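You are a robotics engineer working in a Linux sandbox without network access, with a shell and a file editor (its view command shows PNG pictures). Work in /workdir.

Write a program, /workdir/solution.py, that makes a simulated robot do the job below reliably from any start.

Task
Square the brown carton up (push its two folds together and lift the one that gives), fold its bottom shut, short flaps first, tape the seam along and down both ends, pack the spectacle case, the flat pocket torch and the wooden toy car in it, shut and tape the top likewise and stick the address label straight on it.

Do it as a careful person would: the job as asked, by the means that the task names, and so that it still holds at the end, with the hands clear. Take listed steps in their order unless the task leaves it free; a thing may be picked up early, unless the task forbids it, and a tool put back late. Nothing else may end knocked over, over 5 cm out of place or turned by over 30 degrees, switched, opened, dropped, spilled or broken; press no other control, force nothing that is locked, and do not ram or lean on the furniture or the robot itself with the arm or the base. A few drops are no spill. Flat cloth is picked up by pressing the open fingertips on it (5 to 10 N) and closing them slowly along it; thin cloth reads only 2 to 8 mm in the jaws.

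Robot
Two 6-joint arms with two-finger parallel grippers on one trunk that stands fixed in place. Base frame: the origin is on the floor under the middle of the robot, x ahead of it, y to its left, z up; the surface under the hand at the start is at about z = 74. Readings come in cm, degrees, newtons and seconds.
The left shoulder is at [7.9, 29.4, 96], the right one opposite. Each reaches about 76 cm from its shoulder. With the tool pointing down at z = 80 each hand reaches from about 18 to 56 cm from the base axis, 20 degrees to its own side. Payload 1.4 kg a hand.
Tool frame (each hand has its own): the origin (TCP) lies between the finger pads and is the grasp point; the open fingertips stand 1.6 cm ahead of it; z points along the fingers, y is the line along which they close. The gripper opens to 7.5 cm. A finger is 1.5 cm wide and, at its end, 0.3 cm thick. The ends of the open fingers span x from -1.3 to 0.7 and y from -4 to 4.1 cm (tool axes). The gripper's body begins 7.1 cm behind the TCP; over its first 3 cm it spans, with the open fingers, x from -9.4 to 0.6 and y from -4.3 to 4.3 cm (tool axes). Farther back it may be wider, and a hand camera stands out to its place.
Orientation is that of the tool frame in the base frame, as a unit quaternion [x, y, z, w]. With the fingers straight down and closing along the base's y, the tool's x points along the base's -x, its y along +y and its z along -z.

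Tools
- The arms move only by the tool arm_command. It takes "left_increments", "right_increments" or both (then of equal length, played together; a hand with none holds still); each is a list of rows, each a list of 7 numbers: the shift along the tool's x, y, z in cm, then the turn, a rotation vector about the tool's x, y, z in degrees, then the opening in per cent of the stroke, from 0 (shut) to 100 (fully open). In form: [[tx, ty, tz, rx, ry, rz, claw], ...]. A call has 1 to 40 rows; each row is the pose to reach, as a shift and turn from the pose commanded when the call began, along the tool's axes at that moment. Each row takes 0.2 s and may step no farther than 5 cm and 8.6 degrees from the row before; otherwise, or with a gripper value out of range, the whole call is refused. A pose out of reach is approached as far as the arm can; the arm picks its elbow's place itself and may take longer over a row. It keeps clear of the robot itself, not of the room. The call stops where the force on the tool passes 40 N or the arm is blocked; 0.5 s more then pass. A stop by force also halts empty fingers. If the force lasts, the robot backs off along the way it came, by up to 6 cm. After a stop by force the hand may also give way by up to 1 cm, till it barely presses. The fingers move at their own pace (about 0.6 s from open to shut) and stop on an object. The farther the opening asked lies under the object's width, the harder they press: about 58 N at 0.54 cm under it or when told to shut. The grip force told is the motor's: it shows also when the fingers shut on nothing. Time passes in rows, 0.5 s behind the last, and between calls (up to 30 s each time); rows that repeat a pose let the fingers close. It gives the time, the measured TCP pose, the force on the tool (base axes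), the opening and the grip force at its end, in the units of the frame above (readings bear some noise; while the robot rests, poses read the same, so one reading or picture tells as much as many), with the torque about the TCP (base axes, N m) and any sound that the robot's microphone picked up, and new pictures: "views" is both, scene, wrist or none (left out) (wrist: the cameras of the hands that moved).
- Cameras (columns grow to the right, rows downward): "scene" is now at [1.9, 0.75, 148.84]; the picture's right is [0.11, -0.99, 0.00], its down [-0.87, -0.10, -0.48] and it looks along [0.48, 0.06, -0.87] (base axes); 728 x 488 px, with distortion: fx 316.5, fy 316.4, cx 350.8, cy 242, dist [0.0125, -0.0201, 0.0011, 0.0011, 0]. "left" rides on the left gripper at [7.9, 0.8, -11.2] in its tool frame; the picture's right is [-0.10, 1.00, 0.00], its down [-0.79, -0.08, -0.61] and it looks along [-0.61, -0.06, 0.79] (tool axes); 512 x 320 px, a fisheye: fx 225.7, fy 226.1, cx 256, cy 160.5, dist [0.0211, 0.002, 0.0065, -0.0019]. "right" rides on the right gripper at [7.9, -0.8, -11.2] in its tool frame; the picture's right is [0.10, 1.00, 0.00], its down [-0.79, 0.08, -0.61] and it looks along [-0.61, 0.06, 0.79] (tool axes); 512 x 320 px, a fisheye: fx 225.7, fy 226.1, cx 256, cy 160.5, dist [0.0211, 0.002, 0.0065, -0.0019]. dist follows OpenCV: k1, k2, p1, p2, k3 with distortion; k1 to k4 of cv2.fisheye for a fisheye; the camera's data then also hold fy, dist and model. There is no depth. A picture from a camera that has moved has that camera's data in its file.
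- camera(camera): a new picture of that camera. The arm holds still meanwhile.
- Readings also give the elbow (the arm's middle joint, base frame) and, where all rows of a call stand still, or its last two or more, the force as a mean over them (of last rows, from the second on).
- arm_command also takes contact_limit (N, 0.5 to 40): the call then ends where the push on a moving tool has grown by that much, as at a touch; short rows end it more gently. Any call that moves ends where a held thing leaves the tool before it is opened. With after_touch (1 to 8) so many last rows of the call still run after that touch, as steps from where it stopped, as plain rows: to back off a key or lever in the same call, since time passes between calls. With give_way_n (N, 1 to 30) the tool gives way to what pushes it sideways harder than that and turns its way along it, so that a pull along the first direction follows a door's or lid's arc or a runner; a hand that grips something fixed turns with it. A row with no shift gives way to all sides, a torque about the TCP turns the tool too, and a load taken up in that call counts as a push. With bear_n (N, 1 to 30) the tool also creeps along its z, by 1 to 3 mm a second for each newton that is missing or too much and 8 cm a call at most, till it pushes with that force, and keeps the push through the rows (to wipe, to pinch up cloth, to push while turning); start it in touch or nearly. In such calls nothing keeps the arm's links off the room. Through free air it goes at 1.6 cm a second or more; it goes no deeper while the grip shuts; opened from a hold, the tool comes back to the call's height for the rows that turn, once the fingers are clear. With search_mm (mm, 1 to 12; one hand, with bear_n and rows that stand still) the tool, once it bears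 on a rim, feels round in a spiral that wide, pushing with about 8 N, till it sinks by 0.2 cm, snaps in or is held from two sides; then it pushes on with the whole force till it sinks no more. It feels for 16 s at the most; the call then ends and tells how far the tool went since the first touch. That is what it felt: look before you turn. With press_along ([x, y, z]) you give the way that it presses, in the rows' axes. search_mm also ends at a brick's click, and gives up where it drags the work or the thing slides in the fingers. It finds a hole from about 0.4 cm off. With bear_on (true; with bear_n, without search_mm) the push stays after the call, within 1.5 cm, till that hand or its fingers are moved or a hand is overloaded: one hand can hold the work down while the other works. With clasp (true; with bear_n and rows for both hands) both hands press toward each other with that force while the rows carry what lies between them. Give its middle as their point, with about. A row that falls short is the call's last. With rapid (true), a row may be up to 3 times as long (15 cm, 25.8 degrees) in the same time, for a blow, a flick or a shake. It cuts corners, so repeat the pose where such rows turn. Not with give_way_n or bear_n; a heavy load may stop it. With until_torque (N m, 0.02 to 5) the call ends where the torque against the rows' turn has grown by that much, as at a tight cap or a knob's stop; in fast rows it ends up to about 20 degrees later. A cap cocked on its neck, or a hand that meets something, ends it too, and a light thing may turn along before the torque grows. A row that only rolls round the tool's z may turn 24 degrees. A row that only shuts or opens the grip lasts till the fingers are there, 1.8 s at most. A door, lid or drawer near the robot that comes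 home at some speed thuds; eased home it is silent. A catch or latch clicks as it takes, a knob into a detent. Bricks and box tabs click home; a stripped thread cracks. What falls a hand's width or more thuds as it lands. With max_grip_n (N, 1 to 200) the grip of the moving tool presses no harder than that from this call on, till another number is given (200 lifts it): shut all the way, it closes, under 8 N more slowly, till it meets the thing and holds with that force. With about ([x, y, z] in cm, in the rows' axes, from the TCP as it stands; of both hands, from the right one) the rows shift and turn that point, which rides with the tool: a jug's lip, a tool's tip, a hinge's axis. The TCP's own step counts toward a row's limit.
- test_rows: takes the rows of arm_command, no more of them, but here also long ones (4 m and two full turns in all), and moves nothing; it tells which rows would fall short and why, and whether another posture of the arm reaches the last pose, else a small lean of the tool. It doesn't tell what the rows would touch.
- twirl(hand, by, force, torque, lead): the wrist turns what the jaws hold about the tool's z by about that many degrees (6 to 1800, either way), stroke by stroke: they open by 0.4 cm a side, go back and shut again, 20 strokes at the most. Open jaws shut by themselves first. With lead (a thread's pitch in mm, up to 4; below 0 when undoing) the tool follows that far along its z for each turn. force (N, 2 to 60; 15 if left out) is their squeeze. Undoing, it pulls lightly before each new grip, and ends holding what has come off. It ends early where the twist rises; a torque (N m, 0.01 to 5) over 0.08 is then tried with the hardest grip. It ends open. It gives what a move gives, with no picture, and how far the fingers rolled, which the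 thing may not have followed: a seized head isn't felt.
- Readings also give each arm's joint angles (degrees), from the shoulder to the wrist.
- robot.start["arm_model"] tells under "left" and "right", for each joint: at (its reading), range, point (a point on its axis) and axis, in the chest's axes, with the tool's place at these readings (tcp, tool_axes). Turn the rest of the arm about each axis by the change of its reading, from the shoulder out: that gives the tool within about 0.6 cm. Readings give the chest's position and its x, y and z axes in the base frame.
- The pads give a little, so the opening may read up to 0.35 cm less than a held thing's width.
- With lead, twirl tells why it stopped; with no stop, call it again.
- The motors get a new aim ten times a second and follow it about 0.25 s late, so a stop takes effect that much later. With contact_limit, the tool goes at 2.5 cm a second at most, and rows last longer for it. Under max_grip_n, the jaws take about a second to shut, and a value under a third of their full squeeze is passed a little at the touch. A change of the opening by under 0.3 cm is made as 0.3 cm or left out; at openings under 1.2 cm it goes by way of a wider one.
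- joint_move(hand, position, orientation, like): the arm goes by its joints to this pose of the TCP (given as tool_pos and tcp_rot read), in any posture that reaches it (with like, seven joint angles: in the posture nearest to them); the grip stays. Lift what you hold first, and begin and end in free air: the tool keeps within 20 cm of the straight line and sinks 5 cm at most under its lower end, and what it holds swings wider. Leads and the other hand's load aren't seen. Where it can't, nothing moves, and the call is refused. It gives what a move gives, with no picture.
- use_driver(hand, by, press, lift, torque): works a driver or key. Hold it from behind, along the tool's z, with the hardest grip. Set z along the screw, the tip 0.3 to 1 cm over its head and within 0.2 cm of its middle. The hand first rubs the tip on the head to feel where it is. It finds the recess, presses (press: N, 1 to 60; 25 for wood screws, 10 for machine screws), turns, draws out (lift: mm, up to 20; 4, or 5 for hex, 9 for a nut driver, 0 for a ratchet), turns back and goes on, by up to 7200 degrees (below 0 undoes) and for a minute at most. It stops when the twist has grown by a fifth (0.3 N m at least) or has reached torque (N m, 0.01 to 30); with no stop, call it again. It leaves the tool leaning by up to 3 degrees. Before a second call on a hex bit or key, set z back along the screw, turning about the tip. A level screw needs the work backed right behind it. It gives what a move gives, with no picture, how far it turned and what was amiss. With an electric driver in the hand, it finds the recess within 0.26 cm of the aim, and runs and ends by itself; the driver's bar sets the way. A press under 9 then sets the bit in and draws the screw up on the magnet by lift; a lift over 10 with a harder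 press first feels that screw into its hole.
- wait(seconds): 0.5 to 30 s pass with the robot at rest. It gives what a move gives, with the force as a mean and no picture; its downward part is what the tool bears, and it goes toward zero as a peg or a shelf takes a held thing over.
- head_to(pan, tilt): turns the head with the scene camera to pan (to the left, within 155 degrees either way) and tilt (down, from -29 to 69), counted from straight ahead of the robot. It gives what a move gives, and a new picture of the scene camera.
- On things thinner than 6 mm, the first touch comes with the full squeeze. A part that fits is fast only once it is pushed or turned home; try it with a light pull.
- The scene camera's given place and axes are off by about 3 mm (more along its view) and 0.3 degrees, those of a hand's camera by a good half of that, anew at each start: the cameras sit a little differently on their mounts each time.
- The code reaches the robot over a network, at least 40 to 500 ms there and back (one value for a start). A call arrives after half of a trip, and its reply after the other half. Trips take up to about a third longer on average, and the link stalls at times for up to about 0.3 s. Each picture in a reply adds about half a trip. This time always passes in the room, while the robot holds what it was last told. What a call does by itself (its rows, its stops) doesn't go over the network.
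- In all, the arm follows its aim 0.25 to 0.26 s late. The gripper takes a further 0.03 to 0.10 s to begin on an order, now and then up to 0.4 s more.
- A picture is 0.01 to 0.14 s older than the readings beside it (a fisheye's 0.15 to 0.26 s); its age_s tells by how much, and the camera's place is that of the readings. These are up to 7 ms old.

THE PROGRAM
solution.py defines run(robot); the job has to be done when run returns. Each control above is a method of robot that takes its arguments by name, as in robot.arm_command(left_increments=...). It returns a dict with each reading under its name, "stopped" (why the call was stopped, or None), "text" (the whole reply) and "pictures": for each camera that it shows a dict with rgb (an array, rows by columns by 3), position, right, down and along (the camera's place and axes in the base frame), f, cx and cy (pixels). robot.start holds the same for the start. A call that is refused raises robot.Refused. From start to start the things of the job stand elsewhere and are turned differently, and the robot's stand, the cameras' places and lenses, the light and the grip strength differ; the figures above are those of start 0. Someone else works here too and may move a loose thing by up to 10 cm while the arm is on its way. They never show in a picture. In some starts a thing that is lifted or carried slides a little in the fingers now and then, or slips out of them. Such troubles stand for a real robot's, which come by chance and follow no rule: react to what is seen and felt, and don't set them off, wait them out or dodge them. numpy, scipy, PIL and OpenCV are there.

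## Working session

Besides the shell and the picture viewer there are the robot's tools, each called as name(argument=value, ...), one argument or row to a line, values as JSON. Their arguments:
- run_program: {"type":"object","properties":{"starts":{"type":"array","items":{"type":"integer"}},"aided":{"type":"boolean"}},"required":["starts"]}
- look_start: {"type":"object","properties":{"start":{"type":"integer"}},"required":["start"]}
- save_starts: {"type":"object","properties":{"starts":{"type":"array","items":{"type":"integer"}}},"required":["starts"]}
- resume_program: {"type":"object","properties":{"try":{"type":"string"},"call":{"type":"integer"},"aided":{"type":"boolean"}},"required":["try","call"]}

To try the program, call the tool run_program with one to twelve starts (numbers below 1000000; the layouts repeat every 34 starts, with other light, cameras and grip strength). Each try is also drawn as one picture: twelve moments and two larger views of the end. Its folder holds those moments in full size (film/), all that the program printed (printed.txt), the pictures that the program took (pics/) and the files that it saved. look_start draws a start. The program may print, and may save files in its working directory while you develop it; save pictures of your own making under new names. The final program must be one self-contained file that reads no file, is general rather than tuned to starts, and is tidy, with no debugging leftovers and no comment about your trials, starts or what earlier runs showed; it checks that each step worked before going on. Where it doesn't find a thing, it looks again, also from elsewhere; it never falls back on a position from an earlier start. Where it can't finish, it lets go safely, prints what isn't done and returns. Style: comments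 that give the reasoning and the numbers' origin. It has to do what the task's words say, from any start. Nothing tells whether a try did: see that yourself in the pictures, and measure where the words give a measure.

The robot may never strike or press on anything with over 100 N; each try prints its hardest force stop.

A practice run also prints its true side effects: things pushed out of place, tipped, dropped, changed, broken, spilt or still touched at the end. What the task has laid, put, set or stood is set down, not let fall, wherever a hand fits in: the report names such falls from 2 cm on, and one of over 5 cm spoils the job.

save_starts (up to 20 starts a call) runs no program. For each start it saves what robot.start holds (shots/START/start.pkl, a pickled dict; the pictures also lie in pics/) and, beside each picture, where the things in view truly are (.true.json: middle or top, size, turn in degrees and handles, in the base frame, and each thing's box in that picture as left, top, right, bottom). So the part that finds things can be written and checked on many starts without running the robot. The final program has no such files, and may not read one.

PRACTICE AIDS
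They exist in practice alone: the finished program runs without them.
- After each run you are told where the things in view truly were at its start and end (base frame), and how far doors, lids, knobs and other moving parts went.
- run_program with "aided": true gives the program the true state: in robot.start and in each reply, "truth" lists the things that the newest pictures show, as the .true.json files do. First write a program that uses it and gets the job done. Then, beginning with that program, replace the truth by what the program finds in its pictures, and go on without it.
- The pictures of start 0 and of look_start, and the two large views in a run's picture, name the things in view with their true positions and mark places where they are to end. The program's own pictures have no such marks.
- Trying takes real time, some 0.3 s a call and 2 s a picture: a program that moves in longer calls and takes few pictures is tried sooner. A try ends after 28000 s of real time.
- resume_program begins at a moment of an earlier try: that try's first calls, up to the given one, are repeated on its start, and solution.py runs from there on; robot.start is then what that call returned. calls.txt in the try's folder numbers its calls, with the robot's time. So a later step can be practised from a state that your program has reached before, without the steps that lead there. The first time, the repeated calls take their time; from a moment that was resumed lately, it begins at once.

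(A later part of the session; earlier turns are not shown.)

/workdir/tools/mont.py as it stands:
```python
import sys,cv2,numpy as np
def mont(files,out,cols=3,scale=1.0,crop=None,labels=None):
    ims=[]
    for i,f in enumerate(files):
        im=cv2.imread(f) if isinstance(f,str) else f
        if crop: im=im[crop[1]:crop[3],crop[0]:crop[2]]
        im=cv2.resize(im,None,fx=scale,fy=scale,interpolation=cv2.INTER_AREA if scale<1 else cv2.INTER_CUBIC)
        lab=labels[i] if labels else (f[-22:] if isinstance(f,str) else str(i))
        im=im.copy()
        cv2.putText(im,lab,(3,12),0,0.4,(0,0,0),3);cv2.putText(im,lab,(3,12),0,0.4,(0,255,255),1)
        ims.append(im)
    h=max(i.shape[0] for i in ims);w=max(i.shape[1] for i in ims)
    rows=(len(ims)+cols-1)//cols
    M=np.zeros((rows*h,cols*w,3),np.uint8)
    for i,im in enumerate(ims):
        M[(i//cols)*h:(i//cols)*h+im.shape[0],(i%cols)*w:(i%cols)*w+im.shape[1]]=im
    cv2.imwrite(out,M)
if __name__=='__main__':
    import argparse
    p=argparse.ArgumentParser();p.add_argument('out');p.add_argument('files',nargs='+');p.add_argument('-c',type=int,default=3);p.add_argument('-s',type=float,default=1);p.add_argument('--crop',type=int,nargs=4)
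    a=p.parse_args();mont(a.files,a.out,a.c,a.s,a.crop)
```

View /workdir/start0/pics/000_scene.png

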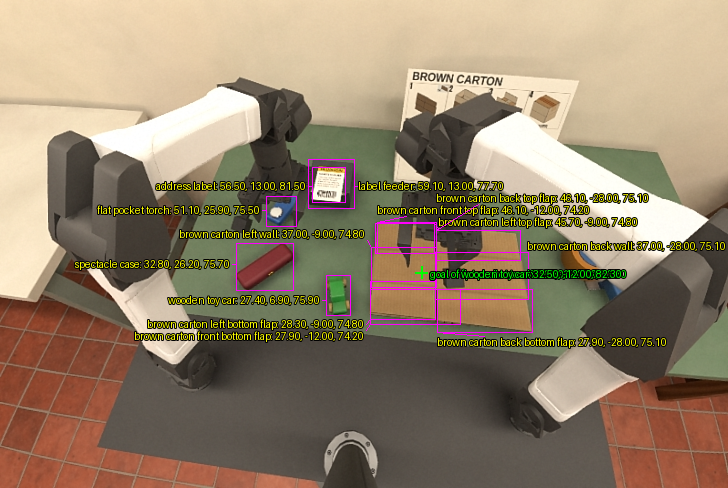

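run_program(
  starts=[0,1,2,3],
  aided=true,
)

```text
start 0: the program ran to its end; ended at 12 s after 4 calls; force stops 0; side effects: none; picture: runs/040_start0/film.png
truly, at the start (base frame, cm): brown carton middle [37.0, -12.0, 74.2], turned -90.0 degrees; spectacle case middle [32.8, 26.2, 75.7], turned -44.0 degrees; brown carton inside top [32.5, -12.0, 82.3], turned -90.0 degrees; flat pocket torch middle [51.1, 25.9, 75.5], turned 157.0 degrees; wooden toy car middle [27.4, 6.9, 75.9], turned -165.0 degrees; address label middle [56.5, 13.0, 81.5], turned -90.0 degrees; brown carton left bottom flap middle [28.3, -9.0, 74.8], turned to 0.0 degrees (shut 90.0, open 0.0); brown carton front bottom flap middle [27.9, -12.0, 74.2], turned to 0.0 degrees (shut 90.0, open 0.0); brown carton left wall middle [37.0, -9.0, 74.8], turned to 2.0 degrees (shut 90.0, open 0.0); brown carton back bottom flap middle [27.9, -28.0, 75.1], turned to 0.0 degrees (shut 90.0, open 0.0); label feeder middle [59.1, 13.0, 77.7], turned -90.0 degrees; brown carton left top flap middle [45.7, -9.0, 74.8], turned to 0.0 degrees (shut 90.0, open 0.0); brown carton back wall middle [37.0, -28.0, 75.1], turned to 178.0 degrees (shut 90.0, open 0.0); brown carton front top flap middle [46.1, -12.0, 74.2], turned to 0.0 degrees (shut 90.0, open 0.0); brown carton back top flap middle [46.1, -28.0, 75.1], turned to 0.0 degrees (shut 90.0, open 0.0)
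truly, at the end (base frame, cm): brown carton middle [37.0, -12.0, 74.2], turned -90.0 degrees; spectacle case middle [32.8, 26.2, 75.7], turned -44.0 degrees; brown carton inside top [32.5, -12.0, 82.3], turned -90.0 degrees; flat pocket torch middle [51.1, 25.9, 75.5], turned 157.0 degrees; wooden toy car middle [27.4, 6.9, 75.9], turned -165.0 degrees; address label middle [56.5, 13.0, 81.5], turned -90.0 degrees; brown carton back bottom flap middle [27.9, -28.0, 75.1], turned to 0.0 degrees (shut 90.0, open 0.0); blue tape gun middle [40.4, -56.6, 76.9], turned 10.0 degrees
truly, parts that move: brown carton left bottom flap turns from 90 (shut) to 0 (open) degrees: 0 at the start, 0 to 0 on the way, 0 at the end; brown carton front bottom flap turns from 90 (shut) to 0 (open) degrees: 0 at the start, 0 to 0 on the way, 0 at the end; brown carton left wall turns from 90 (shut) to 0 (open) degrees: 2 at the start, 2 to 2 on the way, 2 at the end; brown carton back bottom flap turns from 90 (shut) to 0 (open) degrees: 0 at the start, 0 to 0 on the way, 0 at the end; brown carton left top flap turns from 90 (shut) to 0 (open) degrees: 0 at the start, 0 to 0 on the way, 0 at the end; brown carton back wall turns from 90 (shut) to 0 (open) degrees: 178 at the start, 178 to 178 on the way, 178 at the end; brown carton front top flap turns from 90 (shut) to 0 (open) degrees: 0 at the start, 0 to 0 on the way, 0 at the end; brown carton back top flap turns from 90 (shut) to 0 (open) degrees: 0 at the start, 0 to 0 on the way, 0 at the end

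start 1: the program ran to its end; ended at 11 s after 4 calls; force stops 0; side effects: none; picture: runs/040_start1/film.png
truly, at the start (base frame, cm): brown carton middle [49.8, -10.0, 74.2], turned -83.0 degrees; spectacle case middle [57.0, 23.7, 75.7], turned -165.0 degrees; brown carton inside top [45.4, -10.5, 82.3], turned -83.0 degrees; flat pocket torch middle [46.6, 11.4, 75.5], turned -27.0 degrees; wooden toy car middle [31.8, 3.1, 75.9], turned -92.0 degrees; address label middle [66.5, 7.7, 81.5], turned -64.0 degrees; brown carton front bottom flap middle [40.7, -11.1, 74.2], turned to 0.0 degrees (shut 90.0, open 0.0); brown carton back bottom flap middle [42.6, -26.9, 75.1], turned to 0.0 degrees (shut 90.0, open 0.0); brown carton left bottom flap middle [40.8, -8.0, 74.8], turned to 0.0 degrees (shut 90.0, open 0.0); brown carton back wall middle [51.7, -25.9, 75.1], turned to 178.0 degrees (shut 90.0, open 0.0); brown carton left wall middle [49.4, -7.0, 74.8], turned to 2.0 degrees (shut 90.0, open 0.0); brown carton front top flap middle [58.9, -8.9, 74.2], turned to 0.0 degrees (shut 90.0, open 0.0); brown carton left top flap middle [58.1, -6.0, 74.8], turned to 0.0 degrees (shut 90.0, open 0.0); brown carton back top flap middle [60.7, -24.8, 75.1], turned to 0.0 degrees (shut 90.0, open 0.0); label feeder middle [68.9, 8.9, 77.7], turned -64.0 degrees; blue tape gun middle [45.8, -54.8, 76.9], turned 24.0 degrees
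truly, at the end (base frame, cm): brown carton middle [49.8, -10.0, 74.2], turned -83.0 degrees; spectacle case middle [57.0, 23.7, 75.7], turned -165.0 degrees; brown carton inside top [45.4, -10.5, 82.3], turned -83.0 degrees; flat pocket torch middle [46.6, 11.4, 75.5], turned -27.0 degrees; wooden toy car middle [31.8, 3.1, 75.9], turned -92.0 degrees; address label middle [66.5, 7.7, 81.5], turned -64.0 degrees
truly, parts that move: brown carton front bottom flap turns from 90 (shut) to 0 (open) degrees: 0 at the start, 0 to 0 on the way, 0 at the end; brown carton back bottom flap turns from 90 (shut) to 0 (open) degrees: 0 at the start, 0 to 0 on the way, 0 at the end; brown carton left bottom flap turns from 90 (shut) to 0 (open) degrees: 0 at the start, 0 to 0 on the way, 0 at the end; brown carton back wall turns from 90 (shut) to 0 (open) degrees: 178 at the start, 178 to 178 on the way, 178 at the end; brown carton left wall turns from 90 (shut) to 0 (open) degrees: 2 at the start, 2 to 2 on the way, 2 at the end; brown carton front top flap turns from 90 (shut) to 0 (open) degrees: 0 at the start, 0 to 0 on the way, 0 at the end; brown carton left top flap turns from 90 (shut) to 0 (open) degrees: 0 at the start, 0 to 0 on the way, 0 at the end; brown carton back top flap turns from 90 (shut) to 0 (open) degrees: 0 at the start, 0 to 0 on the way, 0 at the end

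start 2: the program ran to its end; ended at 10 s after 4 calls; force stops 0; side effects: none; picture: runs/040_start2/film.png
truly, at the start (base frame, cm): spectacle case middle [51.0, 19.5, 75.7], turned 174.0 degrees; brown carton inside top [49.5, -17.8, 82.3], turned -90.0 degrees; flat pocket torch middle [39.0, 1.5, 75.5], turned 166.0 degrees; wooden toy car middle [28.2, 8.7, 75.9], turned -93.0 degrees; address label middle [52.3, 5.1, 81.5], turned -94.0 degrees; brown carton front bottom flap middle [44.9, -17.8, 74.2], turned to 0.0 degrees (shut 90.0, open 0.0); brown carton left bottom flap middle [45.3, -14.7, 74.8], turned to 0.0 degrees (shut 90.0, open 0.0); brown carton back bottom flap middle [44.8, -33.7, 75.1], turned to 0.0 degrees (shut 90.0, open 0.0); brown carton left wall middle [54.0, -14.8, 74.8], turned to 2.0 degrees (shut 90.0, open 0.0); brown carton back wall middle [53.9, -33.8, 75.1], turned to 178.0 degrees (shut 90.0, open 0.0); brown carton left top flap middle [62.8, -14.8, 74.8], turned to 0.0 degrees (shut 90.0, open 0.0); brown carton front top flap middle [63.1, -17.8, 74.2], turned to 0.0 degrees (shut 90.0, open 0.0); label feeder middle [54.9, 5.0, 77.7], turned -94.0 degrees; brown carton back top flap middle [63.1, -33.8, 75.1], turned to 0.0 degrees (shut 90.0, open 0.0); blue tape gun middle [41.7, -52.6, 76.9], turned 12.0 degrees
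truly, at the end (base frame, cm): spectacle case middle [51.0, 19.5, 75.7], turned 174.0 degrees; brown carton inside top [49.5, -17.8, 82.3], turned -90.0 degrees; flat pocket torch middle [39.0, 1.5, 75.5], turned 166.0 degrees; wooden toy car middle [28.2, 8.7, 75.9], turned -93.0 degrees; address label middle [52.3, 5.1, 81.5], turned -94.0 degrees; blue tape gun middle [41.7, -52.6, 76.9], turned 12.0 degrees
truly, parts that move: brown carton front bottom flap turns from 90 (shut) to 0 (open) degrees: 0 at the start, 0 to 0 on the way, 0 at the end; brown carton left bottom flap turns from 90 (shut) to 0 (open) degrees: 0 at the start, 0 to 0 on the way, 0 at the end; brown carton back bottom flap turns from 90 (shut) to 0 (open) degrees: 0 at the start, 0 to 0 on the way, 0 at the end; brown carton left wall turns from 90 (shut) to 0 (open) degrees: 2 at the start, 2 to 2 on the way, 2 at the end; brown carton back wall turns from 90 (shut) to 0 (open) degrees: 178 at the start, 178 to 178 on the way, 178 at the end; brown carton left top flap turns from 90 (shut) to 0 (open) degrees: 0 at the start, 0 to 0 on the way, 0 at the end; brown carton front top flap turns from 90 (shut) to 0 (open) degrees: 0 at the start, 0 to 0 on the way, 0 at the end; brown carton back top flap turns from 90 (shut) to 0 (open) degrees: 0 at the start, 0 to 0 on the way, 0 at the end

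start 3: the program ran to its end; ended at 11 s after 4 calls; force stops 0; side effects: none; picture: runs/040_start3/film.png
truly, at the start (base frame, cm): brown carton middle [47.0, -17.0, 74.2], turned -90.0 degrees; spectacle case middle [41.6, 19.4, 75.7], turned -20.0 degrees; brown carton inside top [42.5, -17.0, 82.3], turned -90.0 degrees; flat pocket torch middle [54.1, 8.8, 75.5], turned -91.0 degrees; wooden toy car middle [31.1, 7.2, 75.9], turned 86.0 degrees; address label middle [66.5, 8.0, 81.5], turned -90.0 degrees; brown carton front bottom flap middle [37.9, -17.0, 74.2], turned to 0.0 degrees (shut 90.0, open 0.0); brown carton left bottom flap middle [38.3, -14.0, 74.8], turned to 0.0 degrees (shut 90.0, open 0.0); brown carton back bottom flap middle [37.9, -33.0, 75.1], turned to 0.0 degrees (shut 90.0, open 0.0); brown carton left wall middle [47.0, -14.0, 74.8], turned to 2.0 degrees (shut 90.0, open 0.0); brown carton back wall middle [47.0, -33.0, 75.1], turned to 178.0 degrees (shut 90.0, open 0.0); brown carton left top flap middle [55.7, -14.0, 74.8], turned to 0.0 degrees (shut 90.0, open 0.0); brown carton front top flap middle [56.1, -17.0, 74.2], turned to 0.0 degrees (shut 90.0, open 0.0); brown carton back top flap middle [56.1, -33.0, 75.1], turned to 0.0 degrees (shut 90.0, open 0.0)
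truly, at the end (base frame, cm): brown carton middle [47.0, -17.0, 74.2], turned -90.0 degrees; spectacle case middle [41.6, 19.4, 75.7], turned -20.0 degrees; brown carton inside top [42.5, -17.0, 82.3], turned -90.0 degrees; flat pocket torch middle [54.1, 8.8, 75.5], turned -91.0 degrees; wooden toy car middle [31.1, 7.2, 75.9], turned 86.0 degrees; address label middle [66.5, 8.0, 81.5], turned -90.0 degrees
truly, parts that move: brown carton front bottom flap turns from 90 (shut) to 0 (open) degrees: 0 at the start, 0 to 0 on the way, 0 at the end; brown carton left bottom flap turns from 90 (shut) to 0 (open) degrees: 0 at the start, 0 to 0 on the way, 0 at the end; brown carton back bottom flap turns from 90 (shut) to 0 (open) degrees: 0 at the start, 0 to 0 on the way, 0 at the end; brown carton left wall turns from 90 (shut) to 0 (open) degrees: 2 at the start, 2 to 2 on the way, 2 at the end; brown carton back wall turns from 90 (shut) to 0 (open) degrees: 178 at the start, 178 to 178 on the way, 178 at the end; brown carton left top flap turns from 90 (shut) to 0 (open) degrees: 0 at the start, 0 to 0 on the way, 0 at the end; brown carton front top flap turns from 90 (shut) to 0 (open) degrees: 0 at the start, 0 to 0 on the way, 0 at the end; brown carton back top flap turns from 90 (shut) to 0 (open) degrees: 0 at the start, 0 to 0 on the way, 0 at the end
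```

```bash
cd /workdir; ls runs | tail -6; ls runs/040_start0 runs/040_start0/pics; ./py tools/mont.py view/m.png runs/040_start{0,1,2,3}/pics/*3_scene.png -c 2 -s 1 2>&1 | tail -3
```

```text
038_start0
039_start0
040_start0
040_start1
040_start2
040_start3
runs/040_start0:
calls.txt
film
film.png
log.pkl
pics
printed.txt
solution.py

runs/040_start0/pics:
000_left.json
000_left.png
000_right.json
000_right.png
000_scene.json
000_scene.png
004_scene.json
004_scene.png
005_scene.json
005_scene.png
    im=cv2.resize(im,None,fx=scale,fy=scale,interpolation=cv2.INTER_AREA if scale<1 else cv2.INTER_CUBIC)
cv2.error: OpenCV(4.12.0) /io/opencv/modules/imgproc/src/resize.cpp:4208: error: (-215:Assertion failed) !ssize.empty() in function 'resize'
```

```bash
cd /workdir; ./py tools/mont.py view/m.png runs/040_start{0,1,2,3}/pics/004_scene.png -c 2 -s 1 2>&1 | tail -3
```

```text
(no output)
```

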